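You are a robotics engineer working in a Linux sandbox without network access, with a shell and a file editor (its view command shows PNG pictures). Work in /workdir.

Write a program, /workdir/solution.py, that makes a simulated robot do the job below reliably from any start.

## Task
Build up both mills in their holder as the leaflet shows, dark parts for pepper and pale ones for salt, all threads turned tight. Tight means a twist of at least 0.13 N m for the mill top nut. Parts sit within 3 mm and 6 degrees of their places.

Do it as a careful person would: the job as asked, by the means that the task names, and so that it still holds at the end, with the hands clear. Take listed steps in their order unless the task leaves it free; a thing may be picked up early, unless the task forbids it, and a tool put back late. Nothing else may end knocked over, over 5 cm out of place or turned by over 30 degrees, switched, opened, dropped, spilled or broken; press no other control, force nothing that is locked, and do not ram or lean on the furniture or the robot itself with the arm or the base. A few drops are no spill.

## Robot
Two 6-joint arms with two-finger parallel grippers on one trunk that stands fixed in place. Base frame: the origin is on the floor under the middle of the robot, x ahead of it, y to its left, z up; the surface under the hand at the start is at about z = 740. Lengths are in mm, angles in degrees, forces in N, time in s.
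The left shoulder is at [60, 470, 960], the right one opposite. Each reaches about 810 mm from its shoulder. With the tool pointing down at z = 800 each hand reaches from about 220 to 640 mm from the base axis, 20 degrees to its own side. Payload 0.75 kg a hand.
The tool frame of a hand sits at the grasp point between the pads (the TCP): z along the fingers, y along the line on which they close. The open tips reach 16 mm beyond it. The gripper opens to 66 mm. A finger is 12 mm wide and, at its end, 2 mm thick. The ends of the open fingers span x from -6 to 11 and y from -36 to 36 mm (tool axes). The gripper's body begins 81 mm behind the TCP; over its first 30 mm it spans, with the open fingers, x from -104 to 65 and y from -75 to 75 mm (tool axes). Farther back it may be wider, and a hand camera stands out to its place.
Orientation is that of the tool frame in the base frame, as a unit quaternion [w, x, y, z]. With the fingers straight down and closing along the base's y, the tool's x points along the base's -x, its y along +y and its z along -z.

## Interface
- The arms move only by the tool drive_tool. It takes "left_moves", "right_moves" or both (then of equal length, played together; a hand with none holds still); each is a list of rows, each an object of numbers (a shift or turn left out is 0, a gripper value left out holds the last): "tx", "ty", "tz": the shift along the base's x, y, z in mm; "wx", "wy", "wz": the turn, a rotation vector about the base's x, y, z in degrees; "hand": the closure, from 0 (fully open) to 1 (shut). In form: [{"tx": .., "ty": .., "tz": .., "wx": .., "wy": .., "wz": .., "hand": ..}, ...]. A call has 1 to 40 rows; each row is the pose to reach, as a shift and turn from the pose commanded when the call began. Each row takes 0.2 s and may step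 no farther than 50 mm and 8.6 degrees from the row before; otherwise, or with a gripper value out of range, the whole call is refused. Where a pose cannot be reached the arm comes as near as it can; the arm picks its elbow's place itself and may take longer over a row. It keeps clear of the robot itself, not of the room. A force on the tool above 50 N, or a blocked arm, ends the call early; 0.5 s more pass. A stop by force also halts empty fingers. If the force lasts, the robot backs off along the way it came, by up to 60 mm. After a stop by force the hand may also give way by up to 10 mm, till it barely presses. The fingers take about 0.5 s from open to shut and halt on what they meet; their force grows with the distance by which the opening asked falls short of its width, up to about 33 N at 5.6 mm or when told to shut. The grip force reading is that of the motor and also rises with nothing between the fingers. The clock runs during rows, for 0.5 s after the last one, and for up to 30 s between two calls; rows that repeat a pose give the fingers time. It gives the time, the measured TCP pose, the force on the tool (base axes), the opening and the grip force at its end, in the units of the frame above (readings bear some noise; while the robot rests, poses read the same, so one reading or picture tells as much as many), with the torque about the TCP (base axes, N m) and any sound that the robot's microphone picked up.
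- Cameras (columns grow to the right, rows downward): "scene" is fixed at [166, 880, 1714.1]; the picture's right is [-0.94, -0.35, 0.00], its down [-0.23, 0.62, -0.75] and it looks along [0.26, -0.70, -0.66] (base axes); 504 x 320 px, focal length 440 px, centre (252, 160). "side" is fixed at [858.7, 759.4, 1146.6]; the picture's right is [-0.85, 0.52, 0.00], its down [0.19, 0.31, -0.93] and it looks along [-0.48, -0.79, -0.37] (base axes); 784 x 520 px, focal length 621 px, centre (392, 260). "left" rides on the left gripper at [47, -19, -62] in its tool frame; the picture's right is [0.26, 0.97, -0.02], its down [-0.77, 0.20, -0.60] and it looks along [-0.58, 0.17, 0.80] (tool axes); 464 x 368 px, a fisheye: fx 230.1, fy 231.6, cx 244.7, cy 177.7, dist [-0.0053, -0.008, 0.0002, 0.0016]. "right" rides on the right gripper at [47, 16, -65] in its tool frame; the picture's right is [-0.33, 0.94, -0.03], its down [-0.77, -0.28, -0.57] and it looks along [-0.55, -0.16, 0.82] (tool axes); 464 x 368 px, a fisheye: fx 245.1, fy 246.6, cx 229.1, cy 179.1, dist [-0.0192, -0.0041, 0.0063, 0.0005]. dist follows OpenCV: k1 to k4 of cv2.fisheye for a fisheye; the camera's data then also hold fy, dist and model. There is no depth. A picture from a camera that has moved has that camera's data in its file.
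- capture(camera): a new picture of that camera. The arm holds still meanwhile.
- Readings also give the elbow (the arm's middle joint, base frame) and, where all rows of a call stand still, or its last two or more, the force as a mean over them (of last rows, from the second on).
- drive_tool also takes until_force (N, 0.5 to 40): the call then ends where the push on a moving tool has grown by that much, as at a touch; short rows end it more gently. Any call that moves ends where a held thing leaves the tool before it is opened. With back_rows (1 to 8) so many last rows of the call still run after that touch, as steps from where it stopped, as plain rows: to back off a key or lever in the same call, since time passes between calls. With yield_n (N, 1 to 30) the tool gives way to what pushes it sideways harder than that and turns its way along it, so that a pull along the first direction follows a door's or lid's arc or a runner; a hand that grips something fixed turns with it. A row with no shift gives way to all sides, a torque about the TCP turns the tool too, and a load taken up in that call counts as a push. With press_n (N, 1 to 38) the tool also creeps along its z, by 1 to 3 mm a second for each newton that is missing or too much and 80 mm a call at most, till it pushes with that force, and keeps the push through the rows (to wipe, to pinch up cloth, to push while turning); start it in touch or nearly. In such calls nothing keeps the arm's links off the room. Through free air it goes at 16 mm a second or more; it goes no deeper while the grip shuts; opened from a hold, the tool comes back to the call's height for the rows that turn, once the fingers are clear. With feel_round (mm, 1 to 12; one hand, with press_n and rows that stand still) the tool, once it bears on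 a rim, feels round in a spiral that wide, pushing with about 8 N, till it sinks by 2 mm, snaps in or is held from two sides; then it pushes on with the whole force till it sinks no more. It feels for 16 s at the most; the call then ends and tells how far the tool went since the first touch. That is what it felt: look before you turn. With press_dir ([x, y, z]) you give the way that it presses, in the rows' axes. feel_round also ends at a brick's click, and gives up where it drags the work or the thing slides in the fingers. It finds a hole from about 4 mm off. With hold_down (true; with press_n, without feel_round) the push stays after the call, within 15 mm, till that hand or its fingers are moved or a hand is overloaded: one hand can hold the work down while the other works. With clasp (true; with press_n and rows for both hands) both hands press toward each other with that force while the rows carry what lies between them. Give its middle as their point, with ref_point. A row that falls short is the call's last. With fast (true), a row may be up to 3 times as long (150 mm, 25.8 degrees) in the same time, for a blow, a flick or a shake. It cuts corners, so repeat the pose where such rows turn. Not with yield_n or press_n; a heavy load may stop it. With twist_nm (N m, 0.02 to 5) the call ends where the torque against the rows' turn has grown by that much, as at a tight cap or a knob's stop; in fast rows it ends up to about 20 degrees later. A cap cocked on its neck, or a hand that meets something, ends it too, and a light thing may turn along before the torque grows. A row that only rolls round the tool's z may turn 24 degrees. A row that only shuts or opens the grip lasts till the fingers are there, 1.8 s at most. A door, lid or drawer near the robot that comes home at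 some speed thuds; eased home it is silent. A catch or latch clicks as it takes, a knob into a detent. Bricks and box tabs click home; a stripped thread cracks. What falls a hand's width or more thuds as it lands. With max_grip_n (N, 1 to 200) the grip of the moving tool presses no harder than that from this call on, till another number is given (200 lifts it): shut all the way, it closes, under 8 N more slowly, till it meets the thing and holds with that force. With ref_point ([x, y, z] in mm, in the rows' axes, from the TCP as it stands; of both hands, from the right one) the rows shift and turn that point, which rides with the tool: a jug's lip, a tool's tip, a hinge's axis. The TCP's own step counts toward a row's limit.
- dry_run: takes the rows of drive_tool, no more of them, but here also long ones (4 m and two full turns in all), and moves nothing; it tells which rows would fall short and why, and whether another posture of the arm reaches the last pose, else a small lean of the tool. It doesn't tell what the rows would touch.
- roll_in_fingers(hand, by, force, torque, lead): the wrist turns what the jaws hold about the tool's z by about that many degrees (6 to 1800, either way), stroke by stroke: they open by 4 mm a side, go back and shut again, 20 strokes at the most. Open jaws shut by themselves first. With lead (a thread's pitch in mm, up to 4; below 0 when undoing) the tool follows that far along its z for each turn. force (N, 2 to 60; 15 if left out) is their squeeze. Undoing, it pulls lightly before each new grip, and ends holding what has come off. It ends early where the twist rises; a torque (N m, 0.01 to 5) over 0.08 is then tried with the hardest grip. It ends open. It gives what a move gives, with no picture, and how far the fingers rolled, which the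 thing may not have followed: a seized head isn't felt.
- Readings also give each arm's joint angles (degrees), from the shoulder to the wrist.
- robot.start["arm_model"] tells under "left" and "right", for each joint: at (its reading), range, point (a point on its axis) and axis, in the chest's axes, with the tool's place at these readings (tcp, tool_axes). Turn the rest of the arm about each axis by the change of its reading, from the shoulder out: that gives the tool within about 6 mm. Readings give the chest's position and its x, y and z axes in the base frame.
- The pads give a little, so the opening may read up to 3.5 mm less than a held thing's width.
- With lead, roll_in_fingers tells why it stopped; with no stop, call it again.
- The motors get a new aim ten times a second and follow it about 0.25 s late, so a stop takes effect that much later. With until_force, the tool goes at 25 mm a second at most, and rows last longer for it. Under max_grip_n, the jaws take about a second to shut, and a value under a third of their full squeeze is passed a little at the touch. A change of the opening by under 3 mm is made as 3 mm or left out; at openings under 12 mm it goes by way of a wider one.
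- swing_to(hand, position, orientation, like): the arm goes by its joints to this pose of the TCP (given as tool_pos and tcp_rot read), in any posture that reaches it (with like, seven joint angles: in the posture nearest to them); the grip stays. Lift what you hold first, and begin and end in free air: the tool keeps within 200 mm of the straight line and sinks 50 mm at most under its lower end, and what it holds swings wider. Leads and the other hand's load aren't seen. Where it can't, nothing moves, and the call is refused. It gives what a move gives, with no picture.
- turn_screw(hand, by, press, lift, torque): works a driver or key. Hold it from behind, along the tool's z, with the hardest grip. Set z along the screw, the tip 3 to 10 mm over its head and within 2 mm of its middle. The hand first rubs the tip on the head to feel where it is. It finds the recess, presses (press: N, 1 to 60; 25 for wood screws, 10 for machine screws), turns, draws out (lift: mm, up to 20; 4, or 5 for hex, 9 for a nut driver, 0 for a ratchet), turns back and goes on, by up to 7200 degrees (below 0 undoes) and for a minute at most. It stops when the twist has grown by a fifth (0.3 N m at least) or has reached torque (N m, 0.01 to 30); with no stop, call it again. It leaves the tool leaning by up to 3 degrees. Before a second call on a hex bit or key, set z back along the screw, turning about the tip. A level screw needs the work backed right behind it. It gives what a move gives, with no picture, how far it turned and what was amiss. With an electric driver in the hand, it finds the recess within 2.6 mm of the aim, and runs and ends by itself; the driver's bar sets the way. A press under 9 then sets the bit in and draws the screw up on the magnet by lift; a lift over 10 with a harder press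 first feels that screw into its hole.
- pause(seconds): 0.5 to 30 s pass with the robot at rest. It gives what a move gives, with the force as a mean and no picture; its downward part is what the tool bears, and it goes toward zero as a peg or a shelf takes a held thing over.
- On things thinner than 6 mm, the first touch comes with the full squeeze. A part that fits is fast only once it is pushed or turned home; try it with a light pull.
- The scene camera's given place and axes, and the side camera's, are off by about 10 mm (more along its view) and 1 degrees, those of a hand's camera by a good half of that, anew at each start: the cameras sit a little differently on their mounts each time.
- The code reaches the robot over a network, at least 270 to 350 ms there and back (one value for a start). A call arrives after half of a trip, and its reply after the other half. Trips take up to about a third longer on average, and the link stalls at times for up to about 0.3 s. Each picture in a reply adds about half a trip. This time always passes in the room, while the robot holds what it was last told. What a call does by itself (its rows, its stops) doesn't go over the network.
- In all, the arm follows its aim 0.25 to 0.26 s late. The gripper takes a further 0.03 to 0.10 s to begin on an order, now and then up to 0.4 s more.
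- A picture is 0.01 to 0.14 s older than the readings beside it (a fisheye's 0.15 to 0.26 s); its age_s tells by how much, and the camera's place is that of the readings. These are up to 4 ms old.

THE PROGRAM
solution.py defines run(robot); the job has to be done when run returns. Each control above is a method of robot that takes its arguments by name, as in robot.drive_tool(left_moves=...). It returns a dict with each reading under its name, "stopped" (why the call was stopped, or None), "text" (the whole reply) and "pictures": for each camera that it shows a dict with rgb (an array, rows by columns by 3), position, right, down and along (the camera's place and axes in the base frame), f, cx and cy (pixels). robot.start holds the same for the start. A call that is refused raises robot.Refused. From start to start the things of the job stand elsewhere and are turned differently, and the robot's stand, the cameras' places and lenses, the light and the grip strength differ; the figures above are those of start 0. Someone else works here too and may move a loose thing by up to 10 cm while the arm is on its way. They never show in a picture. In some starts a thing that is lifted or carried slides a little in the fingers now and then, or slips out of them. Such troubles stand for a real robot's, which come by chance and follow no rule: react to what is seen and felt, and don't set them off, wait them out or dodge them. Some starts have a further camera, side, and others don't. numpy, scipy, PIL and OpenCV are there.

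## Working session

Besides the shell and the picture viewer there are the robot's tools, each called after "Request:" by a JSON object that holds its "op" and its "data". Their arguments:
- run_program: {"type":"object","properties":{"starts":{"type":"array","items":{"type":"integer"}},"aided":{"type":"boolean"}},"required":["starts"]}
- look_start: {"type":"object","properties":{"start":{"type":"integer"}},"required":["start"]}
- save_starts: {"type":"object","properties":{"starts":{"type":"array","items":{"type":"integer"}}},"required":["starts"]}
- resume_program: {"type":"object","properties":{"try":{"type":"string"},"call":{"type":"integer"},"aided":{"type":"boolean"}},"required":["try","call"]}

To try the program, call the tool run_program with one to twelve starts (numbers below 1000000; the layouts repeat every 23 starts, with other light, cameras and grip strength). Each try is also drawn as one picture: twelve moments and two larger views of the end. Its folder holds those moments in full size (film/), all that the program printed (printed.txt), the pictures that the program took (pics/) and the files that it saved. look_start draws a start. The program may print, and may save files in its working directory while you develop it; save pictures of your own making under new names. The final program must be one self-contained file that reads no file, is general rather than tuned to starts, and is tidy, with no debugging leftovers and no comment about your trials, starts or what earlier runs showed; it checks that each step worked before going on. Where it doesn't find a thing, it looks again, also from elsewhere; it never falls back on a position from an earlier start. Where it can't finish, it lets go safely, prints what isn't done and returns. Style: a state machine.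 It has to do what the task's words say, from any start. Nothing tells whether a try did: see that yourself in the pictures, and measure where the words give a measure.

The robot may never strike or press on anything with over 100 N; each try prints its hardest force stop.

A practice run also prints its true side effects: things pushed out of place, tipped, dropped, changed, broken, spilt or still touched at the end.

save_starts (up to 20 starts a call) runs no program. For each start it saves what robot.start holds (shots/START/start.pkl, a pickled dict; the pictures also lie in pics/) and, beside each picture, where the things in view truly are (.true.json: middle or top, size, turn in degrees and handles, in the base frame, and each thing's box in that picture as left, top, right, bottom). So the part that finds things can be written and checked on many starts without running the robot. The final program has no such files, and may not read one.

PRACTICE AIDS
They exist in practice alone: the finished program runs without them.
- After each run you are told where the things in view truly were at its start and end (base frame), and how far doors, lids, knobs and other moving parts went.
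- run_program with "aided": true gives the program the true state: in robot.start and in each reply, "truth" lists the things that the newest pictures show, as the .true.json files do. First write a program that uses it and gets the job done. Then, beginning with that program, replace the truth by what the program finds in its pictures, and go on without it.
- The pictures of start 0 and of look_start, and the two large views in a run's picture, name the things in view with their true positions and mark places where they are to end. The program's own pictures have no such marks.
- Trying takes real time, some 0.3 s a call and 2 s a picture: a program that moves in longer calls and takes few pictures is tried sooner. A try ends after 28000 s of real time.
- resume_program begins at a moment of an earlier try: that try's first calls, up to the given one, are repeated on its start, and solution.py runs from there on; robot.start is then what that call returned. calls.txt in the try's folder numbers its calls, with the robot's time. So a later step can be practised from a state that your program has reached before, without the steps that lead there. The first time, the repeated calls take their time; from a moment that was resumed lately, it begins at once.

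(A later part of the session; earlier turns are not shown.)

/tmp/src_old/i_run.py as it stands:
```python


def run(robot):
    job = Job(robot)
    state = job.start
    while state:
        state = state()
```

```bash
cd /workdir && cat src/g_plan.py
```

```text
# ---------------------------------------------------------------- planning

# Boxes round a finger (y from its pad) and round the gripper's body and cameras: x, y and z, from and to.
FINGER_BOXES = np.reshape([(-4, 10, 0, 6, 4, 15.5), (-10, 16, 1, 13, -15, 4),
                           (-17, 22, 3, 20, -35, -15), (-22, 32, 3, 27, -81, -35)], (-1, 3, 2))
BODY_BOXES = np.reshape([(-35, 40, -80, 80, -115, -78), (-45, 45, -45, 45, -240, -110),
                         (-108, -30, -30, 30, -145, -88), (32, 70, -42, 42, -115, -54)], (-1, 3, 2))
CORNERS = np.array(list(itertools.product((0, 1), repeat=3)))
TIPS = np.array([3, 0, 15.5])
TOWING_GAP = 32

# For each kind of part: the heights at which it may be pinched, with its width there, and the best pitch.
PINCHES = {"shaft": ({42: 5, 58: 5}, 42), "ring": ({9: 33}, 25), "spring": ({17: 11}, 30),
           "body": ({86: 47, 52: 42, 14: 47.6}, 10), "guide": ({11: 16.4, 2.5: 35.6}, 10),
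           "head": ({15: 46.8}, 10), "nut": ({10: 23.6}, 0)}
# How high each part's base sits over the floor of the cup's socket.
SEATS = {"shaft": 0, "ring": 7, "spring": 20.6, "body": 7, "guide": 101, "head": 107, "nut": 141.3}


class Grip:
    """A way to hold a part; `part` is that part in the tool frame."""

    def __init__(self, thing, height, pitch, spin):
        self.height, self.pitch = height, pitch
        self.width = PINCHES[thing.kind][0][height] * thing.scale
        self.open = min(66, self.width + 20)
        self.part = Thing(thing.kind, [0, 0, 0], attitude(spin, pitch).T, thing.scale)
        self.part.middle = [3 if pitch else 0, 0, 12] - self.part.at(height)
        self.part.shade, self.part.buried = thing.shade, -np.inf

    def tool(self, middle, axes):
        """The tool's pose when the part has this one."""
        axes = axes @ self.part.axes.T
        return middle - axes @ self.part.middle, axes


class Room:
    """All that a hand must keep clear of: things, other points, the table, the robot, the leaflet and the wall."""

    def __init__(self, table, things, points, farthest):
        self.table, self.back = table, max(650, farthest + 30)
        skins = [thing.world(thing.shape.skin[::1 + len(thing.shape.skin) // 150]) for thing in things]
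        self.points = np.concatenate(skins + [points, np.zeros((1, 3))])

    def clearance(self, chain, point, axes, gap, held=None):
        boxes = np.r_[FINGER_BOXES + gap / 2 * Y[:, None], BODY_BOXES]
        corners = boxes[:, np.arange(3), CORNERS]
        x, y, z = np.moveaxis(point + np.stack([corners, corners * [1, -1, 1]], 1) @ axes.T - self.table * Z, -1, 0)
        free = [8 + z[0].min() * 2, z[1:4].min(), z[4:].min() - 6, (self.back + 0.6 * z - x).min(), 600 + y.min(),
                np.maximum(x - 210, z - 90).min(), np.hypot(x - 40, y).min() - 80]
        wrist = point - chain.HAND * axes[:, 2]
        way = unit(chain.shoulder - wrist)
        free.append(norm(self.points - wrist - np.outer(np.maximum((self.points - wrist) @ way, 0), way)).min() - 45)
        local = (self.points - point) @ axes
        local = local[norm(local + 50 * Z) < 200]
        if held:
            free += [held.distance(local).min(initial=99), held.moved(point, axes).floor - self.table - 20]
        local[:, 1] = abs(local[:, 1])
        free.append(outside(abs(local[:, None] - boxes.mean(2)) - np.ptp(boxes, axis=2) / 2).min(initial=99))
        return min(free)

    def ease(self, chain, poses, gap):
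        """How comfortable the worst of these tool poses is, up to 1; not above 0 where one can't be had."""
        slack = min(chain.slack(chain.solve(*pose)) for pose in poses) / 12
        if slack <= 0:
            return slack
        return min(1, slack, min(self.clearance(chain, *pose, gap) for pose in poses) / 10)

    def route(self, chain, start, end, gap, held, random):
        """A clear joint path. An empty hand goes high; a part that is held upright stays so."""
        ends = [chain.pose(start), chain.pose(end)]
        need = min([16] + [self.clearance(chain, *pose, gap, held) - 2 for pose in ends])
        level = held and all(angle(axes @ held.axis, Z) < 25 for _, axes in ends)
        high = 0 if held or abs(end - start).max() < 15 else self.table + 210
        for size in np.linspace(0, 1, 120):
            stops = [start]
            for point, axes in ends:
                point = np.r_[point[:2], max(point[2], high)] + size * (random.normal(0, 50, 3) + random.uniform(0, 300) * Z)
                stops.append(chain.within_reach(point, axes))
            path = [q for a, b in zip(stops, stops[1:] + [end]) for q in chain.between(a, b, 20, 7)]
            poses = [chain.pose(q) for q in path]
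            if level:
                poses[:-1] = [(point, turn_onto(axes @ held.axis, Z) @ axes) for point, axes in poses[:-1]]
                path = [chain.solve(*pose) for pose in poses]
            if (abs(np.diff([start] + path, axis=0)).max() < 40 and min(map(chain.slack, path)) > (-8 if level else -14)
                    and all(self.clearance(chain, *pose, gap, held) > need for pose in poses)):
                return path
        raise Trouble("no clear way for the hand")


def spins(thing):
    """The axes of a part, turned all the way round by steps that leave it the same."""
    return [thing.axes @ turn(a * Z) for a in range(0, 360, 60 if thing.kind == "shaft" else 15)]


def ways_to_pick(room, chain, grip, thing):
    """(ease, tool pose) of the ways in which this arm gets this grip."""
    for axes in spins(thing):
        point, axes = grip.tool(thing.middle, axes)
        if abs(axes[2, 1]) < 0.3 and axes[2, 2] < -0.4:
            ease = room.ease(chain, [(point, axes), (point - 40 * axes[:, 2], axes), (point + 20 * Z, axes)], grip.open)
            if ease > 0:
                yield ease, (point, axes)


def ways_to_put(room, chain, grip, seat, entry):
    """(ease, part's axes, drop) of the ways to bring the part down to its seat from `entry` above it."""
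    drops = range(6, 70, 12) if entry > 100 and seat.kind in ("ring", "spring") else [0]
    for axes in spins(seat):
        point, tool = grip.tool(seat.middle, axes)
        above = room.ease(chain, [(point + (entry + 12) * Z, tool)], grip.width)
        for drop in drops if above > 0 else []:
            ease = 2 * room.ease(chain, [(point + drop * Z, tool)], grip.width + 8)
            if ease > 0:
                yield min(above, ease) - drop / 150, axes, drop
                break


def grips(thing):
    """The grips to be tried; fingers that come from one end of a part don't pinch it at the other."""
    pitches, turns = [-30, -15, 0, 10, 20, 30, 36, 42], [0]
    if thing.kind == "shaft":
        pitches, turns = range(30, 61, 6), [0, 15, 30, 45]
    if thing.tilt > 40:
        pitches = range(-174, 181, 6)
    return [Grip(thing, height, pitch, spin) for height, pitch, spin in itertools.product(PINCHES[thing.kind][0], pitches, turns)
            if (height < 0.65 * thing.shape.height if abs(pitch) > 90 else height > 0.2 * thing.shape.height)]


def best_transfer(room, arms, thing, seat, entry, choices, random):
    """The best (score, arm, grip, tool pose) to take a part so that it can be put on this seat."""
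    heights, pitch = PINCHES[thing.kind]
    best = (-np.inf,)
    liked = [(random.normal(0, 0.03) - abs(grip.pitch - pitch) / 100 - 0.2 * list(heights).index(grip.height), arm, grip)
             for arm in arms for grip in choices]
    for liking, arm, grip in sorted(liked, key=lambda entry: -entry[0]):
        picks = list(ways_to_pick(room, arm.chain, grip, thing)) if liking + 2 > best[0] else []
        puts = list(ways_to_put(room, arm.chain, grip, seat, entry)) if picks else []
        if puts:
            ease, pose = max(picks, key=lambda pick: pick[0] + random.normal(0, 0.03))
            best = max(best, (liking + ease + max(put[0] for put in puts), arm, grip, pose), key=lambda entry: entry[0])
    return best


def reach_needed(holder, chains, nuts):
    """How far the arms must reach, fingers down, to put each nut on a mill; both also serve both mills, pitched."""
    cups = [holder.world(cup) for cup in HolderShape.CUPS.values()]
    shoulders = [min((chain.shoulder for chain in chains), key=lambda at: norm(at - nut.middle)) for nut in nuts]
    for_nuts = min(max([0] + [norm((a - b)[:2]) for a, b in zip(shoulders, order)]) for order in (cups, cups[::-1]))
    return max([for_nuts] + [norm((chain.shoulder - cup)[:2]) - 60 for chain in chains for cup in cups])


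def tow_tracks(room, arms, holder, boards, nuts, random):
    """Series of poses that take the holder clear of all else to where both arms work with ease, the best first."""
    obstacles = np.r_[boards, room.points]
    obstacles = obstacles[(holder.distance(obstacles) > 6) & (abs(obstacles[:, 1] - holder.middle[1]) < 330)]
    tracks = []
    for _ in range(300):
        shift = np.r_[[random.uniform(250, 330), random.normal(0, 30)] - holder.middle[:2], 0]
        bend, spin = random.normal(0, [50, 70, 0]), random.uniform(-15, 15)
        track = slide(holder, shift, spin, bend)
        cost = (max(535, reach_needed(track[-1], [arm.chain for arm in arms], nuts)) + 0.2 * abs(spin)
                + 2 * max(0, 205 - track[-1].world(HolderShape.PLATE)[:, 0].min()) + 0.02 * norm(bend)
                + sum(max(0, 14 - pose.distance(obstacles).min(initial=99)) for pose in track))
        tracks.append((cost, track))
    return [track for _, track in sorted(tracks, key=lambda entry: entry[0])[:5]]


def slide(holder, shift, spin, bend=0):
    return [Thing("holder", holder.middle + t * shift + t * (1 - t) * bend, turn(t * spin * Z) @ holder.axes, holder.scale)
            for t in np.linspace(0, 1, 11)]


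def riding(room, arm, track, point, axes, gap):
    """(merit, arm, poses) of a tool that starts with this pose and goes along with the holder as far as it can."""
    merit, poses = 0, []
    for holder in track:
        pose = holder.world(track[0].local(point)), holder.axes @ track[0].axes.T @ axes
        ease = room.ease(arm.chain, [pose], gap)
        if ease < 0.3:
            break
        merit, poses = merit + ease, poses + [pose]
    return merit, arm, poses


def best_ride(rides):
    merit, *ride = max(rides, key=lambda ride: ride[0], default=[0])
    if merit < 1.1:
        raise Trouble("no way to slide the holder")
    return ride


def hold_by_cup(room, arms, tracks):
    """An arm and its tool poses for one of the tracks, with the fingertips in an empty cup."""
    rides = []
    for number, track in enumerate(tracks):
        for pitch, askance, arm, cup in itertools.product(range(0, 37, 6), (0, -30, 30), arms, HolderShape.CUPS.values()):
            axes = attitude(bearing(track[0].world(cup) - arm.chain.shoulder) + askance, pitch)
            merit, *ride = riding(room, arm, track, track[0].world(cup) - axes @ TIPS, axes, TOWING_GAP)
            rides.append((merit * (1 - pitch / 300 - abs(askance) / 1000 - number / 50), *ride))
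    return best_ride(rides)


def hold_by_mill(room, mills, arms, track, pinch):
    """An arm and its tool poses for the track, with the fingers round a mill's foot."""
    rides = []
    for arm, azimuth, pitch in itertools.product(arms, range(-150, 151, 10), (58, 64)):
        axes = attitude(azimuth, pitch)
        if mills.ease(arm.chain, [(pinch - back * axes[:, 2], axes) for back in (12, 60)], 66) > 0.3:
            rides.append(riding(room, arm, track, pinch - 12 * axes[:, 2], axes, 66))
    return best_ride(rides)
```

```bash
cd /workdir && head -c 29000 src/h_job.py
```

```text
# ----------------------------------------------------------- state machine

# Where the right hand looks at the table from (the left one mirrors it): x, -y, azimuth, pitch, roll.
LOOKOUTS = [(320, 340, -60, 30, -150), (530, 470, 60, 15, -30), (550, 470, 20, 0, -90), (600, 180, -30, 30, 150),
            (600, 120, -10, 30, 150), (410, 310, 60, 15, 30), (280, 360, 20, 15, 0), (450, 80, -30, 15, 0),
            (540, 50, 40, 30, 120), (500, 80, 90, 15, 180), (300, 20, 40, 30, 120), (620, 300, 30, 30, 180),
            (620, 470, 20, 30, 180), (600, 410, 60, 30, -150)]
COARSE = (10, 6, 3, 1.5, 0.8)
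THREAD, LEAD = 5.0, 0.85  # how far the nut runs down in all, and in one stroke
TIGHT, ENOUGH = 0.28, 0.21  # twists to read: what the task asks for, with room for the wrist's friction and noise
PATIENCE = 8  # recoveries for one part


class Job:
    """The job as a state machine: each state is a method that returns the next one."""

    def __init__(self, robot):
        self.robot, self.random = robot, np.random.default_rng(0)
        self.arms = [Arm(robot, side) for side in ("left", "right")]
        self.visits = collections.Counter()  # of each state, since the last part went on
        self.table = self.holder = self.origin = self.boards = self.fixtures = None
        self.stacks = {mill: [] for mill in MILLS}  # each mill's cup and the parts in it
        self.loose, self.misses = [], []
        self.arm = self.mill = self.part = self.grip = self.pose = self.spot = None  # the plan for one part
        self.axes = self.drop = self.tip = None  # how it is to go on, and the tip of its shaft
        self.gripped = None  # the part in the tool frame, while it is carried
        self.release = None  # the gap that frees the fingers, while they are round something
        self.offered = False  # whether the part may have got onto its mill
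        self.strokes, self.tight = 0, False  # of a nut

    def step(self, state):
        """Run one state and return the next."""
        self.visits[state.__name__] += 1
        try:
            return state()
        except (Trouble, self.robot.Refused, ValueError) as trouble:
            print(f"{state.__name__}: {trouble}")
            return self.recover if state != self.finish else None

    # ---- what is known

    def built(self):
        return [self.holder] + sum(self.stacks.values(), [])

    def room(self, without=(), farthest=0):
        things = [thing for thing in self.built() + self.loose if thing not in without]
        return Room(self.table, things, self.fixtures, farthest)

    def wanted(self):
        return [(kind, mill if kind in SHADED else None)
                for mill, stack in self.stacks.items() for kind in STEPS[len(stack[1:]):]]

    def anchor(self, mill):
        """What the mill's next part is centred on: the topmost of its cup, body and head."""
        return [thing for thing in self.stacks[mill] if thing.kind in ("cup", "body", "head")][-1]

    def seat(self, mill):
        """The mill's next part as it is to sit, and how far it has to come down to get there."""
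        anchor, kind = self.anchor(mill), STEPS[len(self.stacks[mill]) - 1]
        height = SEATS[kind] + SHAPES[kind].height / 2 - SEATS.get(anchor.kind, 0)
        entry = SHAPES["cup" if kind == "shaft" else "shaft"].height - SEATS[kind]
        return Thing(kind, anchor.at(height), anchor.axes, anchor.scale), anchor.scale * entry

    def take_holder(self, holder):
        """Note where the holder is; what is built in it goes along."""
        self.holder = holder
        for mill, stack in self.stacks.items():
            cup = Thing("cup", holder.world(HolderShape.CUPS[mill]), holder.axes, holder.scale)
            stack[:] = [cup] + [part.moved(cup.middle - stack[0].middle, np.eye(3)) for part in stack[1:]]

    # ---- moves that the states share

    def go(self, arm, q, gap=None, held=None):
        farthest = max(arm.pose[0][0], arm.chain.pose(q)[0][0])
        arm.follow(self.room(farthest=farthest).route(arm.chain, arm.q, q, gap or arm.gap, held, self.random), gap)

    def use(self, arm):
        """Work with this arm; any other gets out of the way."""
        self.arm = arm
        for other in self.arms:
            if other is not arm and abs(other.q - other.home).max() > 5:
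                self.go(other, other.home)

    def look_from(self, point, axes, gap=None, held=None):
        self.go(self.arm, self.arm.chain.within_reach(point, axes), gap, held)
        return self.arm.look()

    def holds(self):
        return abs(self.arm.gap - self.grip.width + 0.7) < 2.5

    def check_grip(self):
        if not self.holds():
            raise Trouble(f"the {self.part.kind} isn't in the fingers")

    def measure_held(self, views):
        """See how the part sits in the fingers: about as it was gripped, unless it has plainly slid."""
        self.check_grip()
        held, views, pivot = self.gripped, [view.from_tool() for view in views], self.grip.height
        guesses = [copy.copy(held) for _ in range(6 if held.kind == "shaft" else 1)]
        for number, guess in enumerate(guesses):
            guess.axes = held.axes @ turn(wrap(10 * number, 60) * Z)
        held = best_fit(guesses, views, (0.6, 0.6, 1), 1, spin=4, blurs=(5, 3, 2, 1.4, 1), pivot=pivot)
        slid = fit(copy.copy(held), views, 4, 8, spin=4, blurs=(14, 9, 5, 3, 2, 1.4, 1), pivot=pivot)
        if slid.margin > max(0.25, held.margin + 0.1):
            held = self.gripped = slid
        self.grip.part = held

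    # ---- states

    def start(self):
        self.park()
        return self.survey

    def park(self):
        for arm in self.arms:
            arm.rise(990)
            arm.follow([arm.home], 66)

    def survey(self):
        """Look over the whole table with both hands, and find the holder and the parts still to be fitted."""
        views, again = [], self.holder is not None or self.visits["survey"] > 1
        for arm in self.arms:
            sign = arm.chain.sign
            for x, y, azimuth, pitch, roll in LOOKOUTS:
                point = np.array([x, -sign * y, 965]) + again * self.random.uniform([-40, -25, 0], [0, 25, 15])
                arm.follow([arm.chain.within_reach(point, attitude(sign * azimuth, pitch, sign * roll), 604)], 66, 40)
                views.append(arm.look())
            arm.follow([arm.home])
        for _ in range(0 if self.holder else 2):
            self.table, agreeing = calibrate([arm.chain for arm in self.arms], views, self.table or TABLE)
            if agreeing < 100:
                raise Trouble("the hand cameras can't be calibrated")
        volume = EdgeVolume(views, self.table)
        holder = find_holder(volume, views, self.holder, any(stack[1:] for stack in self.stacks.values()))
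        if holder is None:
            raise Trouble("the holder isn't to be seen")
        self.take_holder(holder)
        self.loose = find_parts(volume, views, self.wanted(), self.built(), self.loose, self.misses)
        if self.boards is None:
            boards, stand = find_cover(views, self.table)
            rims = [part.at(13) + 16 * heading(np.arange(0, 360, 20)) for part in self.loose if part.kind == "shaft"]
            self.boards, self.fixtures = boards[holder.distance(boards) > 14], np.concatenate([stand] + rims)
        return self.choose

    def choose(self):
        """Decide what comes next: the holder's place, then the parts in the leaflet's order."""
        nuts = [part for part in self.loose if part.kind == "nut"]
        fitted = [len(stack) - 1 for stack in self.stacks.values()]
        if min(fitted) == len(STEPS):
            return self.put_back if self.origin else self.finish
        if not max(fitted) and reach_needed(self.holder, [arm.chain for arm in self.arms], nuts) > 565 + 5 * self.visits["tow"]:
            return self.tow
        kind = STEPS[min(fitted)]
        pairs = [(mill, part) for mill, count in zip(MILLS, fitted) for part in self.loose
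                 if count == min(fitted) and part.kind == kind and part.shade in (mill, None)]
        if not pairs:
            raise Trouble(f"a {kind} isn't to be seen")
        plans = []
        for mill, part in pairs:
            room = self.room([part], part.middle[0])
            choices = [grip for grip in grips(part) if kind != "nut" or not grip.pitch]
            plans.append(best_transfer(room, self.arms, part, *self.seat(mill), choices, self.random) + (mill, part))
        # Each plan is weighed together with the one that it leaves for the other mill.
        score, *plan = max(zip(plans, plans[::-1]), key=lambda both: both[0][0] + max(0, both[1][0]) / 2)[0]
        self.mill, self.part = plan[-2:]
        if score < 0.3 - 0.3 * self.visits["rearrange"]:
            return self.rearrange
        self.arm, self.grip, self.pose, self.spot = plan[:3] + [None]
        return self.pick

    def rearrange(self):
        """Plan to put a part that can't go straight to its mill on a free spot, or else the part that is in its way."""
        part = self.part
        near = sorted(self.loose, key=lambda other: norm(other.middle - part.middle))
        for count in range(len(near) if self.visits["rearrange"] < 15 else 0):
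            room = self.room(near[:count + 1], part.middle[0])
            for self.spot in self.free_spots(part):
                _, *plan = best_transfer(room, self.arms, part, self.spot, 20, grips(part), self.random)
                if plan:
                    self.arm, self.grip, self.pose, self.part = plan + [near[count]]
                    return self.rearrange if count else self.pick
        raise Trouble(f"the {part.kind} can't be gripped")

    def free_spots(self, part):
        """The part on a free piece of the table in easy reach: upright, or else lying. A nut may change sides."""
        taken = np.r_[self.boards, self.room([part]).points]
        lean = 30 if part.kind in SQUAT else 9
        swings = sorted(self.random.uniform(-110, 110, 4), key=abs)
        crossing = part.kind == "nut" and part.tilt < 40 and self.visits["put_aside"]
        for near in [self.anchor(self.mill), part] if crossing else [part]:
            shoulder = min((arm.chain.shoulder for arm in self.arms), key=lambda at: norm(at - near.middle))
            spots = self.random.uniform([270, 130, self.table], [480, 480, self.table], (200, 3)) * np.sign(shoulder)
            free = np.minimum([norm(taken - spot).min() for spot in spots], 60)
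            spot = spots[np.argmax(free - abs(norm(spots - shoulder) - 480) / 5 - abs(spots - part.middle)[:, 1] / 6)]
            for tilt, swing in [(0, 0), (lean, 180), (lean, 0), *((90, swing) for swing in swings), (part.tilt, 0)]:
                axes = turn(tilt * heading(bearing(spot - shoulder) - 90 + swing))
                for spare in (0, 10) if tilt else (0,):
                    yield Thing(part.kind, spot + (part.scale * part.shape.depth(axes[:, 2]) + spare) * Z, axes, part.scale)

    def tow(self):
        """Spread the fingertips in one cup and slide the empty holder to where both hands reach it from above."""
        nuts = [part for part in self.loose if part.kind == "nut"]
        room = self.room(self.built())
        arm, poses = hold_by_cup(room, self.arms, tow_tracks(room, self.arms, self.holder, self.boards, nuts, self.random))
        self.use(arm)
        point, axes = poses[0]
        point = point + self.measure_holder([self.look_from(point - 45 * axes[:, 2], axes, TOWING_GAP)])
        self.origin = self.origin or self.holder
        arm.straight(point + 18 * Z, axes)
        self.release = TOWING_GAP - 8
        arm.advance(TIPS, point + axes @ TIPS, -Z, (12, 7, 3, 0))
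        arm.fingers(66)
        if not TOWING_GAP < arm.gap < 55:
            raise Trouble("the fingers aren't in the cup")
        self.drag(poses, 0.5)
        point, axes = arm.pose
        self.let_go()
        self.measure_holder([self.look_from(self.holder.middle + 130 * Z + side * axes[:, 1], axes, 66)
                             for side in (-40, 40)], point)
        return self.choose

    def put_back(self):
        """Slide the holder toward its old place, by the foot of the mill that has the farther to go."""
        shift = (self.origin.middle - self.holder.middle) * [1, 1, 0]
        spin = turn_vector(self.origin.axes @ self.holder.axes.T)[2]
        if norm(shift) < 35 and abs(spin) < 22:
            self.origin = None
        if not self.origin or self.visits["put_back"] > 7:
            return self.finish
        pinch = max(HolderShape.CUPS.values(), key=lambda cup: norm(self.origin.world(cup) - self.holder.world(cup))) + 32 * Z
        arm, poses = hold_by_mill(self.room(self.built()), self.room(), self.arms, slide(self.holder, shift, spin),
                                  self.holder.world(pinch))
        self.use(arm)
        point, axes = poses[0]
        self.measure_holder([self.look_from(point - 50 * axes[:, 2], axes, 66)])
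        self.release = 66
        arm.advance(12 * Z, self.holder.world(pinch), axes[:, 2], (36, 24, 14, 6, 0), 6)
        arm.fingers(0)
        if arm.gap < 42:
            raise Trouble("the mill isn't in the fingers")
        self.drag([(point - 2 * Z, axes) for point, axes in poses], 1)
        point, axes = arm.pose
        self.let_go()
        self.measure_holder([arm.look(), self.look_from(point - 80 * axes[:, 2] + 30 * Z, axes)], point + 12 * axes[:, 2])
        return self.put_back

    def drag(self, poses, resting):
        """Take the gripped holder through these tool poses."""
        point, axes = self.arm.pose
        holder = self.holder.moved(-point @ axes, axes.T)
        self.arm.follow([self.arm.chain.solve(*pose) for pose in poses[1:]], step=10, resting=resting)
        holder = holder.moved(*self.arm.pose)
        holder.middle[2], holder.axes = self.holder.middle[2], turn(bearing(holder.axes[:, 0]) * Z)
        self.take_holder(holder)

    def measure_holder(self, views, pivot=None):
        """See where the holder is, which may have swung about a pivot; returns how far off it was."""
        old, parts = self.holder, [thing for thing in self.built() if thing.kind in STEPS]
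        guesses = [old] if pivot is None else [old.moved(pivot - turn(a * Z) @ pivot, turn(a * Z)) for a in range(-60, 61, 10)]
        holder = best_fit(guesses, views, (6, 6, 1), 0, spin=4, blurs=COARSE, others=parts)
        if holder.margin < 0.15:
            raise Trouble("the holder isn't where it should be")
        self.take_holder(holder)
        return holder.middle - old.middle

    def pick(self):
        """Look at the part from close by, grip it and lift it."""
        arm, grip, (point, axes) = self.arm, self.grip, self.pose
        self.use(arm)
        room = self.room(farthest=self.part.middle[0])
        aside = max((point - 70 * axes[:, 2] + side * axes[:, 1] for side in (35, -35, 0)),
                    key=lambda place: min(0.6, room.ease(arm.chain, [(place, axes)], grip.open)))
        views = [self.look_from(place, axes, grip.open) for place in (aside, point - 35 * axes[:, 2])]
        part = fit(copy.copy(self.part), views, (3, 3, 2), 4, blurs=COARSE)
        self.misses.append(self.part)
        if glitter(part, views) < 0.2 if part.kind == "spring" else part.margin < 0.5 * TYPICAL[part.kind]:
            raise Trouble(f"the {part.kind} isn't where it was")
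        pinch, self.release = grip.part.at(grip.height), grip.width + 9
        arm.advance(pinch, part.at(grip.height), axes[:, 2], (24, 14, 7, 3, 0), 5)
        arm.fingers(0)
        self.check_grip()
        self.loose.remove(self.misses.pop())
        lean = arm.pose[1].T @ axes @ grip.part.axis * [1, 0, 1]
        point, axes = arm.pose
        swing = turn_onto(grip.part.axis, lean)
        self.gripped = grip.part.moved((part.at(grip.height) - point) @ axes * [1, 0, 1] - swing @ pinch, swing)
        self.visits["aim"] = 0
        return self.lift

    def lift(self):
        """Lift the part off the table, or off a shaft that it won't go down, and see how it sits."""
        seat, entry = self.seat(self.mill)
        point, axes = self.arm.pose
        below = seat.middle + (entry + 12) * Z - self.arm.where(self.gripped.middle)
        rise = below[2] if norm(below[:2]) < 25 else min(35, self.table + 160 - point[2])
        self.arm.straight(point + max(rise, 0) * Z, axes, 12)
        self.measure_held([self.arm.look()])
        return self.put_aside if self.spot or self.visits["aim"] > 2 else self.aim

    def way_to_put(self, seat, entry):
        """The part's axes and its drop in the best way to put it down, from where the arm now is."""
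        arm, grip = self.arm, self.grip

        def merit(way):
            q = arm.chain.solve(*grip.tool(seat.middle, way[1]))
            travel = 3 * arm.chain.sign * q[5] if seat.kind == "nut" and not self.spot else abs(q - arm.q).max()
            return way[0] + min(q[2], 75) / 150 - travel / 600

        way = max(ways_to_put(self.room(), arm.chain, grip, seat, entry), key=merit, default=None)
        if way is None:
            raise Trouble(f"the {seat.kind} can't be put down as it is held")
        return way[1:]

    def let_go(self):
        """Free the fingers and draw them back."""
        gap, self.release, self.gripped = self.release, None, None
        self.arm.fingers(gap)
        point, axes = self.arm.pose
        self.arm.straight(point + 45 * unit(Z - 2 * axes[:, 2]), axes, 12)

    def put_aside(self):
        """Set the part down on a free spot: out of the way, or to be gripped anew."""
        arm, grip, room, self.offered = self.arm, self.grip, self.room(), False
        for spot in filter(None, [self.spot, *self.free_spots(grip.part.moved(*arm.pose))]):
            if any(ways_to_put(room, arm.chain, grip, spot, 20)):
                break
        axes, _ = self.way_to_put(spot, 20)
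        self.go(arm, arm.chain.solve(*grip.tool(spot.middle + 25 * Z, axes)), held=grip.part)
        self.measure_held([arm.look()])
        arm.straight(*grip.tool(spot.middle + 12 * Z, axes))
        arm.advance(grip.part.middle, spot.middle, -Z, (6, 2, -1, -3))
        self.loose.append(grip.part.moved(*arm.pose))
        self.let_go()
        return self.choose if spot.tilt < 10 else self.start

    def aim(self):
        """Bring the part over its mill, and measure both from two sides."""
        arm, grip = self.arm, self.grip
        seat, entry = self.seat(self.mill)
        if not any(ways_to_put(self.room(), arm.chain, grip, seat, entry)):
            return self.put_aside
        self.axes, self.drop = self.way_to_put(seat, entry)
        point, axes = grip.tool(seat.middle + (entry + 12) * Z, self.axes)
        aside, ahead = (seat.shape.radius + 16) * axes[:, 1], np.clip(20 - grip.pitch, 0, 35) * np.cross(axes[:, 1], Z)
        views = [self.look_from(point + ahead + side * aside, axes, held=grip.part) for side in (-1, 1)]
        self.measure_held(views)
        views = [view.past(grip.part) for view in views]
        if not self.measure_mill(views) and seat.kind == "shaft":
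            raise Trouble("the holder isn't where it was")
        if seat.kind != "shaft":
            self.measure_rod(views)
        self.offered, self.strokes, self.tight = True, 0, False
        return self.lower if seat.kind == "shaft" else self.thread

    def measure_mill(self, views, shift=(2.5, 2.5, 1)):
        """See where the mill stands; tells whether it showed."""
        stack, anchor = self.stacks[self.mill], self.anchor(self.mill)
        seen = fit(copy.copy(anchor), views, shift, 0, blurs=COARSE, others=[t for t in stack if t is not anchor])
        if seen.margin > 0.22:
            stack[:] = [thing.moved(seen.middle - anchor.middle, np.eye(3)) for thing in stack]
        return seen.margin > 0.22

    def measure_rod(self, views):
        shaft, *parts = self.stacks[self.mill][1:]
        shaft.buried = max([8] + [SEATS[part.kind] + part.shape.height for part in parts])
        shaft = fit(copy.copy(shaft), views, (2, 2, 0.7), 1, blurs=COARSE, pivot=0)
        if shaft.margin < 0.12:
            raise Trouble("the shaft isn't where it was")
        self.tip = shaft.at(shaft.shape.height)

    def thread(self):
        """Pass the part over the tip of its shaft; where it lands on the tip, try again a little beside."""
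        arm, grip = self.arm, self.grip
        seat, _ = self.seat(self.mill)
        point, axes = grip.tool(self.tip + seat.middle - seat.at(0) + 13 * Z, self.axes)
        for ahead, aside in ((0, 0), (-1.5, 0), (1.5, 0), (0, 1.5), (0, -1.5)):
            tip = self.tip + ahead * np.cross(axes[:, 1], Z) + aside * axes[:, 1]
            arm.straight(point, axes)
            depth = 6 if seat.kind == "nut" else 8
            arm.advance(grip.part.at(0), tip, -Z, range(10, -depth - 1, -2))
            if (tip - arm.where(grip.part.at(0)))[2] > depth - 3.7:
                return self.screw if seat.kind == "nut" else self.lower
        return self.lift

    def lower(self):
        """Bring the part down to its seat and let go of it."""
        arm, grip = self.arm, self.grip
        seat, entry = self.seat(self.mill)
        if seat.kind == "shaft":
            arm.straight(*grip.tool(seat.middle + (entry + 10) * Z, self.axes))
        pause = max(self.drop + 5, {"shaft": 16, "ring": 16, "body": 24}.get(seat.kind, 12))
        stops = np.arange(pause, (arm.where(grip.part.at(0)) - seat.at(0))[2] - 2, 15)[::-1]
        if not arm.advance(grip.part.at(0), seat.at(0), -Z, stops, 7):
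            return self.lift
        if seat.kind in ("shaft", "ring", "body"):
            view = arm.look()
            self.measure_held([view])
            self.measure_mill([view.past(grip.part)], (1, 1, 0.2) if seat.kind == "shaft" else (2, 2, 0.5))
            seat, _ = self.seat(self.mill)
            arm.advance(grip.part.at(0), seat.at(0), -Z, pause - np.array([2.5, 4.5, 6.5]))
        arm.feel_in(grip.part.at(0), seat.at(0) + self.drop * Z)
        self.check_grip()
        if (arm.where(grip.part.at(0)) - seat.at(0))[2] > self.drop + 3:
            return self.lift
        self.let_go()
        return self.check

    def inspect(self, seat):
        """Two close views of a place on a mill, from the side."""
        arm, room = self.arm, self.room()
        azimuth = bearing(seat.middle - arm.chain.shoulder)
        ways = [attitude(azimuth + askance, pitch) for pitch in (25, 35, 12, 0) for askance in (0, 30, -30, 60, -60)]
        place = seat.at(max(PINCHES[seat.kind][0]))
        pairs = [[(place + axes @ [0, side, -55], axes) for side in (-15, 15)] for axes in ways]
        return [self.look_from(*pose, 62) for pose in max(pairs, key=lambda poses: min(0.6, room.ease(arm.chain, poses, 62)))]

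    def check(self):
        """See that the part sits where it should; one that sits askew is loose again."""
        stack, self.offered = self.stacks[self.mill], False
        seat, _ = self.seat(self.mill)
        views = self.inspect(seat)
        stack.append(seat)
        self.measure_mill(views)
        seat = stack.pop()
        seat.buried = {"shaft": 7, "ring": 3, "body": 10}.get(seat.kind, -np.inf)
        home = fit(copy.copy(seat), views, (1, 1, 0.4), 1, blurs=COARSE[2:], others=stack, pivot=0)
        askew = fit(seat.moved(4 * Z, np.eye(3)), views, 4, 6, blurs=COARSE, others=stack, pivot=0)
        off = askew.middle[2] - home.middle[2] > 3.5 or askew.tilt > 7 and seat.kind != "spring"
        part = askew if off and askew.margin > max(0.2, home.margin + 0.05) else home
        if (coils(part, views) if part.kind == "spring" else part.margin) < 0.15:
            raise Trouble(f"the {part.kind} isn't on its mill")
        if part.kind == "nut" and not self.tight:
            self.go(self.arm, self.arm.chain.solve(*self.grip.tool(part.middle + 22 * Z, self.axes)))
            return self.regrip
        if part is askew and not self.tight:
            part.shade = self.part.shade
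            self.loose.append(part)
            return self.choose
        stack.append(home)
        self.visits.clear()
        if self.tight:
            self.measure_holder(views, home.middle)
        return self.choose

    def screw(self):
        """Turn the nut as far as the wrist goes, or till it meets the head; slowly when that is near."""
        self.gripped, self.strokes = None, self.strokes + 1
        if self.strokes > 15:
            raise Trouble("the nut doesn't get tight")
        return self.regrip if self.arm.roll(360, 22 if self.strokes <= 5 else 7, twist_nm=0.17) else self.tighten

    def regrip(self):
        """Open the fingers, turn them back, and take the nut again where it has got to."""
        arm, grip = self.arm, self.grip
        seat, _ = self.seat(self.mill)
        self.release = grip.width + 12
        arm.fingers(self.release)
        arm.roll(-360)
        pinch = np.r_[self.tip[:2], seat.at(grip.height)[2] + max(0, THREAD - LEAD * self.strokes)]
        arm.advance(12 * Z, pinch, -Z, np.r_[np.arange(0, (arm.where(12 * Z) - pinch)[2], 10)[:0:-1], 0, 0])
        arm.fingers(0)
        self.check_grip()
        return self.screw

    def tighten(self):
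        """Turn on by small steps till the wrist reads the full twist, or keeps reading enough as the holder turns along."""
        arm, twists = self.arm, [0] * 6
        while len(twists) < 45 and arm.chain.sign * arm.command[5] < 167:
            arm.roll(0.7 if twists[-1] > 0.12 else 1.5)
            twists.append(arm.twist)
            if twists[-1] > TIGHT or np.mean(twists[-6:]) > ENOUGH:
                print(f"{self.mill} nut: tight at {max(twists):.2f} N m")
                self.tight = True
                arm.roll(-1)
                self.let_go()
                return self.check
        return self.regrip

    def recover(self):
        """Get the hand free, without dropping what it carries, to see anew how things stand."""
        if self.gripped and self.holds() and self.visits["recover"] < PATIENCE + 3:
            self.spot = next(self.free_spots(self.part))
            return self.lift
        if self.release:
            self.let_go()
        if self.visits["recover"] > PATIENCE:
            return self.finish
        return self.check if self.offered else self.start

    def finish(self):
        """Say how far the job has got, and take the hands away."""
        for mill, stack in self.stacks.items():
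            left = ", ".join(STEPS[len(stack[1:]):])
            print(f"{mill} mill:", f"not done, still to be fitted: {left}" if left else "built up and tight")
        if self.origin:
            print(f"not done: the holder is still {norm(self.holder.middle - self.origin.middle):.0f} mm from its old place")
        self.park()
```

```bash
cd /workdir && tail -c +29001 src/h_job.py; cat src/i_run.py
```

```text
def run(robot):
    job = Job(robot)
    state = job.start
    while state:
        state = job.step(state)
```

```bash
cd /workdir/tools && ls -la . ../ && cat dev.py mk.py fakerun.py t_find.py py log.sh
```

```text
.:
total 172
drwxr-xr-x  2 agent agent 4096 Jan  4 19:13 .
drwxr-xr-x 10 agent agent 4096 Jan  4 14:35 ..
-rwxr-xr-x  1 agent agent  134 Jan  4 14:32 build.sh
-rw-r--r--  1 agent agent 4354 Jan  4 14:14 cal2.py
-rw-r--r--  1 agent agent 5299 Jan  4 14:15 cal3.py
-rw-r--r--  1 agent agent  376 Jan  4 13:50 common.py
-rw-r--r--  1 agent agent 2062 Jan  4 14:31 design.py
-rw-r--r--  1 agent agent 5523 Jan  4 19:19 dev.py
-rw-r--r--  1 agent agent 1799 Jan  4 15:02 devstate.py
-rw-r--r--  1 agent agent  318 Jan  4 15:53 ed.py
-rw-r--r--  1 agent agent 1576 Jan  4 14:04 err2.py
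-rw-r--r--  1 agent agent 2557 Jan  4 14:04 errmodel.py
-rw-r--r--  1 agent agent 5659 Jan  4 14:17 exp_base.py
-rw-r--r--  1 agent agent  680 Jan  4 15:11 exp_run.py
-rw-r--r--  1 agent agent 1125 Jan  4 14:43 fake.py
-rw-r--r--  1 agent agent  373 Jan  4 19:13 fakerun.py
-rw-r--r--  1 agent agent 1091 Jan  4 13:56 geo.py
-rw-r--r--  1 agent agent 1449 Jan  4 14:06 klt.py
-rw-r--r--  1 agent agent 4544 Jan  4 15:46 lib.py
-rwxr-xr-x  1 agent agent  196 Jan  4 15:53 log.sh
-rw-r--r--  1 agent agent  737 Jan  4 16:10 mk.py
-rw-r--r--  1 agent agent  680 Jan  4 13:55 mont.py
-rw-r--r--  1 agent agent  885 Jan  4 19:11 nuts.py
-rw-r--r--  1 agent agent  428 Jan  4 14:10 pl2.py
-rw-r--r--  1 agent agent  925 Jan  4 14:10 plot.py
-rw-r--r--  1 agent agent 1030 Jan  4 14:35 prep.py
-rw-r--r--  1 agent agent  881 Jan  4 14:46 prof.py
-rw-r--r--  1 agent agent 3200 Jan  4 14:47 prof2.py
-rwxr-xr-x  1 agent agent  237 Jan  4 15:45 py
-rw-r--r--  1 agent agent 4308 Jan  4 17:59 rp.py
-rw-r--r--  1 agent agent 4744 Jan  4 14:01 sfm.py
-rw-r--r--  1 agent agent  957 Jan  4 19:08 stats.py
-rw-r--r--  1 agent agent 2211 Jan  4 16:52 t_adv.py
-rw-r--r--  1 agent agent  945 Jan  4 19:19 t_find.py
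-rw-r--r--  1 agent agent 2720 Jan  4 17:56 t_plan.py
-rw-r--r--  1 agent agent  515 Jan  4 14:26 tags.py

../:
total 128
drwxr-xr-x 10 agent agent  4096 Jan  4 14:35 .
drwxr-xr-x 22 root  root   4096 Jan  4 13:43 ..
drwxr-xr-x  2 agent agent  4096 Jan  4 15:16 data
drwxr-xr-x  2 agent agent  4096 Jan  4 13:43 pics
drwxr-xr-x 45 agent agent  4096 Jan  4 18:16 runs
drwxr-xr-x 30 agent agent  4096 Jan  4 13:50 shots
-rw-r--r--  1 agent agent 86330 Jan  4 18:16 solution.py
drwxr-xr-x  2 agent agent  4096 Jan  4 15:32 src
drwxr-xr-x  3 agent agent  4096 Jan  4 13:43 start0
drwxr-xr-x  2 agent agent  4096 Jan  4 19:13 tools
drwxr-xr-x  2 agent agent  4096 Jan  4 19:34 view


# ======================= development layer (not part of the final program)
import pickle, io, base64, time, traceback
np.set_printoptions(precision=1,suppress=True,linewidth=200)
G=globals()
class P(pickle.Pickler):
    def persistent_id(s,o):
        if type(o).__name__ in('Rec','Replay'): return 'robot'
        if isinstance(o,type) and o.__name__ in('Job','Arm','Chain','Thing','Grip','View','Trouble'): return 'c'+o.__name__
        if isinstance(o,list) and o and type(o[0]).__name__=='View': return 'views'
        for k,v in SHAPES.items():
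            if o is v: return 's'+k
def dumps(o): b=io.BytesIO(); P(b).dump(o); return b.getvalue()
def loads(b,robot):
    class U(pickle.Unpickler):
        def persistent_load(s,k): return robot if k=='robot' else [] if k=='views' else G[k[1:]] if k[0]=='c' else SHAPES[k[1:]]
    return U(io.BytesIO(b)).load()
def refresh(job,start):
    class R: pass
    R.start=start; new=Job(R)
    for a,b in zip([job]+job.arms,[new]+new.arms):
        for k in list(a.__dict__):
            if hasattr(type(a),k): del a.__dict__[k]
        for k,v in b.__dict__.items(): a.__dict__.setdefault(k,v)
    return job
import builtins
def say(*a): builtins.print(*a,file=open('dev.txt','a'))
def print(*a,**k):
    if "RESUME" in G: say("  >>",*a)
    builtins.print(*a,**k)
class Rec:
    def __init__(s,robot,n): s.r=robot; s.start=robot.start; s.Refused=robot.Refused; s.n=n; s.truth=[]; s.keep('start',{},robot.start)
    def keep(s,name,kw,r):
        r=dict(r)
        if r.get('pictures'): r['pictures']={k:{**p,'rgb':cv2.imencode('.jpg',np.asarray(p['rgb'],np.uint8),[1,96,cv2.IMWRITE_JPEG_SAMPLING_FACTOR,cv2.IMWRITE_JPEG_SAMPLING_FACTOR_444])[1]} for k,p in r['pictures'].items()}; s.truth=r.get('truth') or []
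        pickle.dump((s.n,name,kw,r),open('calls.pkl','ab'))
    def __getattr__(s,name):
        def call(**kw):
            s.n+=1; r=getattr(s.r,name)(**kw); s.keep(name,kw,r)
            if r.get('stopped') or name=='roll_in_fingers': say('   !',s.n,name,{k:v for k,v in kw.items() if 'moves' not in k},r.get('stopped'),'|',r['text'].split('time_s')[0][:300].replace('\n',' '))
            return r
        return call
def true_of(robot,th):
    T=[t for t in robot.truth if (th.kind if th.kind!='shaft' else 'grinder shaft') in t['name']]
    if not T: return ''
    t=min(T,key=lambda t:norm(t['centre']-th.middle)); return f"true-fit {t['centre']-th.middle} tilt {t.get('tilt')}"+(f" dyaw {wrap(t['yaw']-bearing(th.axes[:,0]),60):.0f}" if th.kind in('shaft','holder') else '')
def hook(robot,job):
    adv=Arm.advance; nud=Arm.drive; S={}
    def advance(s,local,goal,way,stops,*a,**k):
        S['t']=(local,goal); S['o']=[]; r=adv(s,local,goal,way,stops,*a,**k); say('   adv',robot.n,r,*S['o']); S.clear(); return r
    def feel(s,local,goal,*a):
        S["t"]=(local,goal); S["o"]=[]; fee(s,local,goal,*a); say("   feel",robot.n,*S["o"]); S.clear()
    fee=Arm.feel_in; Arm.feel_in=feel
    def drive(s,v,*a,**k):
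        r=nud(s,v,*a,**k)
        if S: S['o'].append('(%.1f %.1f %.1f)'%tuple(s.where(S['t'][0])-S['t'][1]))
        return r
    Arm.advance=advance; Arm.drive=drive
    import inspect
    for name in('coils','glitter'):
        def w2(th,views,f=G[name]):
            r=f(th,views)
            if 'self' in inspect.currentframe().f_back.f_locals: say('  ',f.__name__,'%.2f'%r)
            return r
        G[name]=w2
    for name in('fit','best_fit'):
        def wrapper(th,views,*a,f=G[name],**k):
            t0=th if isinstance(th,Thing) else th[0]; m=t0.middle.copy(); r=f(th,views,*a,**k); who=inspect.currentframe().f_back
            if 'self' in who.f_locals:
                held=norm(r.middle)<300; w=r.moved(*job.arm.pose) if held else r
                say('   fit',robot.n,who.f_code.co_name,r.kind,r.at(job.grip.height) if held else r.middle,'moved',r.at(job.grip.height)-job.gripped.at(job.grip.height) if held else r.middle-m,'tilt %.1f m %.2f'%(w.tilt,r.margin),true_of(robot,w))
            return r
        G[name]=wrapper
def run(robot):
    robot=Rec(robot,RESUME[0] if RESUME else 0); t0=time.time()
    if RESUME:
        job=loads(base64.b64decode(RESUME[2]),robot); state=getattr(job,RESUME[1])
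        for a in job.arms:
            if a.side+'_tool_pos' in robot.start: a.note(robot.start)
    else: job=Job(robot); state=job.start
    if PATCH: pickle.dump((robot.n,state.__name__,dumps(job)),open('states.pkl','ab'))
    hook(robot,job); exec(PATCH,{**G,'job':job,'robot':robot}); count=0; seen={}; last=None
    try:
      while state:
        pickle.dump((robot.n,state.__name__,dumps(job)),open('states.pkl','ab')); name=state.__name__; done=sum(len(s[1:]) for s in job.stacks.values()); count+=1; seen[name]=seen.get(name,0)+1; times=seen[name]
        say(robot.n,'%.0fs'%(time.time()-t0),name,done,*((job.arm.side,job.mill,job.part.kind,job.part.shade,job.part.middle,'pitch',job.grip.pitch,'h',job.grip.height,'aside'*bool(job.spot)) if name=='pick' else ('gap',job.arm.gap) if name in('aim','put_aside') else ()))
        if name=='choose' and last=='survey': say('   loose',*[f'{p.kind}{(p.shade or "")[:1]}({p.middle[0]:.0f},{p.middle[1]:.0f})'+f'L{p.tilt:.0f}'*int(p.tilt>15)+f':{p.sure:.2f}' for p in job.loose],'holder %.2f'%job.holder.margin)
        last=name
        if eval(STOP): builtins.print('dev stop',name,done); break
        state=job.step(state) if hasattr(job,'step') else state()
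    except Exception: say(traceback.format_exc()); print('crash',traceback.format_exc()[-300:])
# mk.py [-r try call [-n state]] [-s stop expression] [-p patch code] [-f]: builds solution.py with the development layer
import argparse
from rp import *
ap=argparse.ArgumentParser(); ap.add_argument('-r',nargs=2); ap.add_argument('-n'); ap.add_argument('-s',default='count>400'); ap.add_argument('-p',default=''); a=ap.parse_args()
R=None
if a.r:
    n=int(a.r[1]); job,state=job_at(a.r[0],n); assert job.robot.n==n; R=(n,a.n or state.__name__,base64.b64encode(dumps(job)).decode()); print('resume',R[:2])
src=''.join(open(f).read() for f in sorted(glob.glob('/workdir/src/*.py')))+open('/workdir/tools/dev.py').read()+f'RESUME={R!r}\nSTOP={a.s!r}\nPATCH={a.p!r}\n'
compile(src,'s','exec'); open('/workdir/solution.py','w').write(src)
from rp import *
job,state=job_at('030_start2',66); job.robot.upto=0
def fake(th,views,*a,**k): th.margin=.5; return th
lib.fit=fake; lib.coils=lib.glitter=lambda *a:.5; o=[]
while state and len(o)<170: o.append(state.__name__); state=job.step(state)
print(' '.join(o).replace('choose pick lift aim thread lower check','.').replace('regrip screw tighten','~'),job.robot.n)
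from lib import *
for s in map(int,sys.argv[1:]):
    V,z,T,ch=load(s); TT,k=truths(s,V,z,T); t0=time.time()
    E=EdgeVolume(V,z); H=find_holder(E,V,None,False); h=[t for t in TT if t[0]=='holder'][0]
    F=find_parts(E,V,[(kk,m if kk in SHADED else None) for kk in STEPS for m in MILLS],[H],[],[]); o=[]
    for th in F:
        t=min(TT,key=lambda t:norm(t[2]-th.middle)); d=th.middle-t[2]
        if t[0]!=th.kind or norm(d)>2.5 or (th.shade and th.shade not in t[1]) or abs(th.tilt-t[3])>6 or th.sure<.45 or t[3]>40: o.append(f'\n      {th.kind} {th.shade} {th.sure:.2f} {d.round(1)} tilt {th.tilt:.0f}/{t[3]} axis {bearing(th.axis):.0f} {t[1]} {t[4]}')
    print(s,len(F),'H',(H.world(14.3*Z)-h[2]).round(1),round(wrap(bearing(H.axes[:,0])-h[4]),1),round(H.scale-k,3),round(H.margin,2),'t',round(time.time()-t0),*o); del E
    pickle.dump([(t.kind,t.middle,t.axes,t.scale,t.shade) for t in [H]+F],open(f'/workdir/data/found{s}.pkl','wb'))
#!/bin/bash
# runs a script from stdin with the replay tools loaded; a stale picture is removed first
rm -f /workdir/view/a.png; cd /workdir/tools; (echo "from rp import *"; cat) | OMP_NUM_THREADS=1 OPENBLAS_NUM_THREADS=1 python3 - "$@"
#!/bin/bash
# log.sh [run pattern]: the development log of the last matching run, condensed
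cat $(ls -d /workdir/runs/*$1 | tail -1)/dev.txt | tr -s ' ' | sed 's/\[ /[/g; s/ \]/]/g' | cut -c1-330
```

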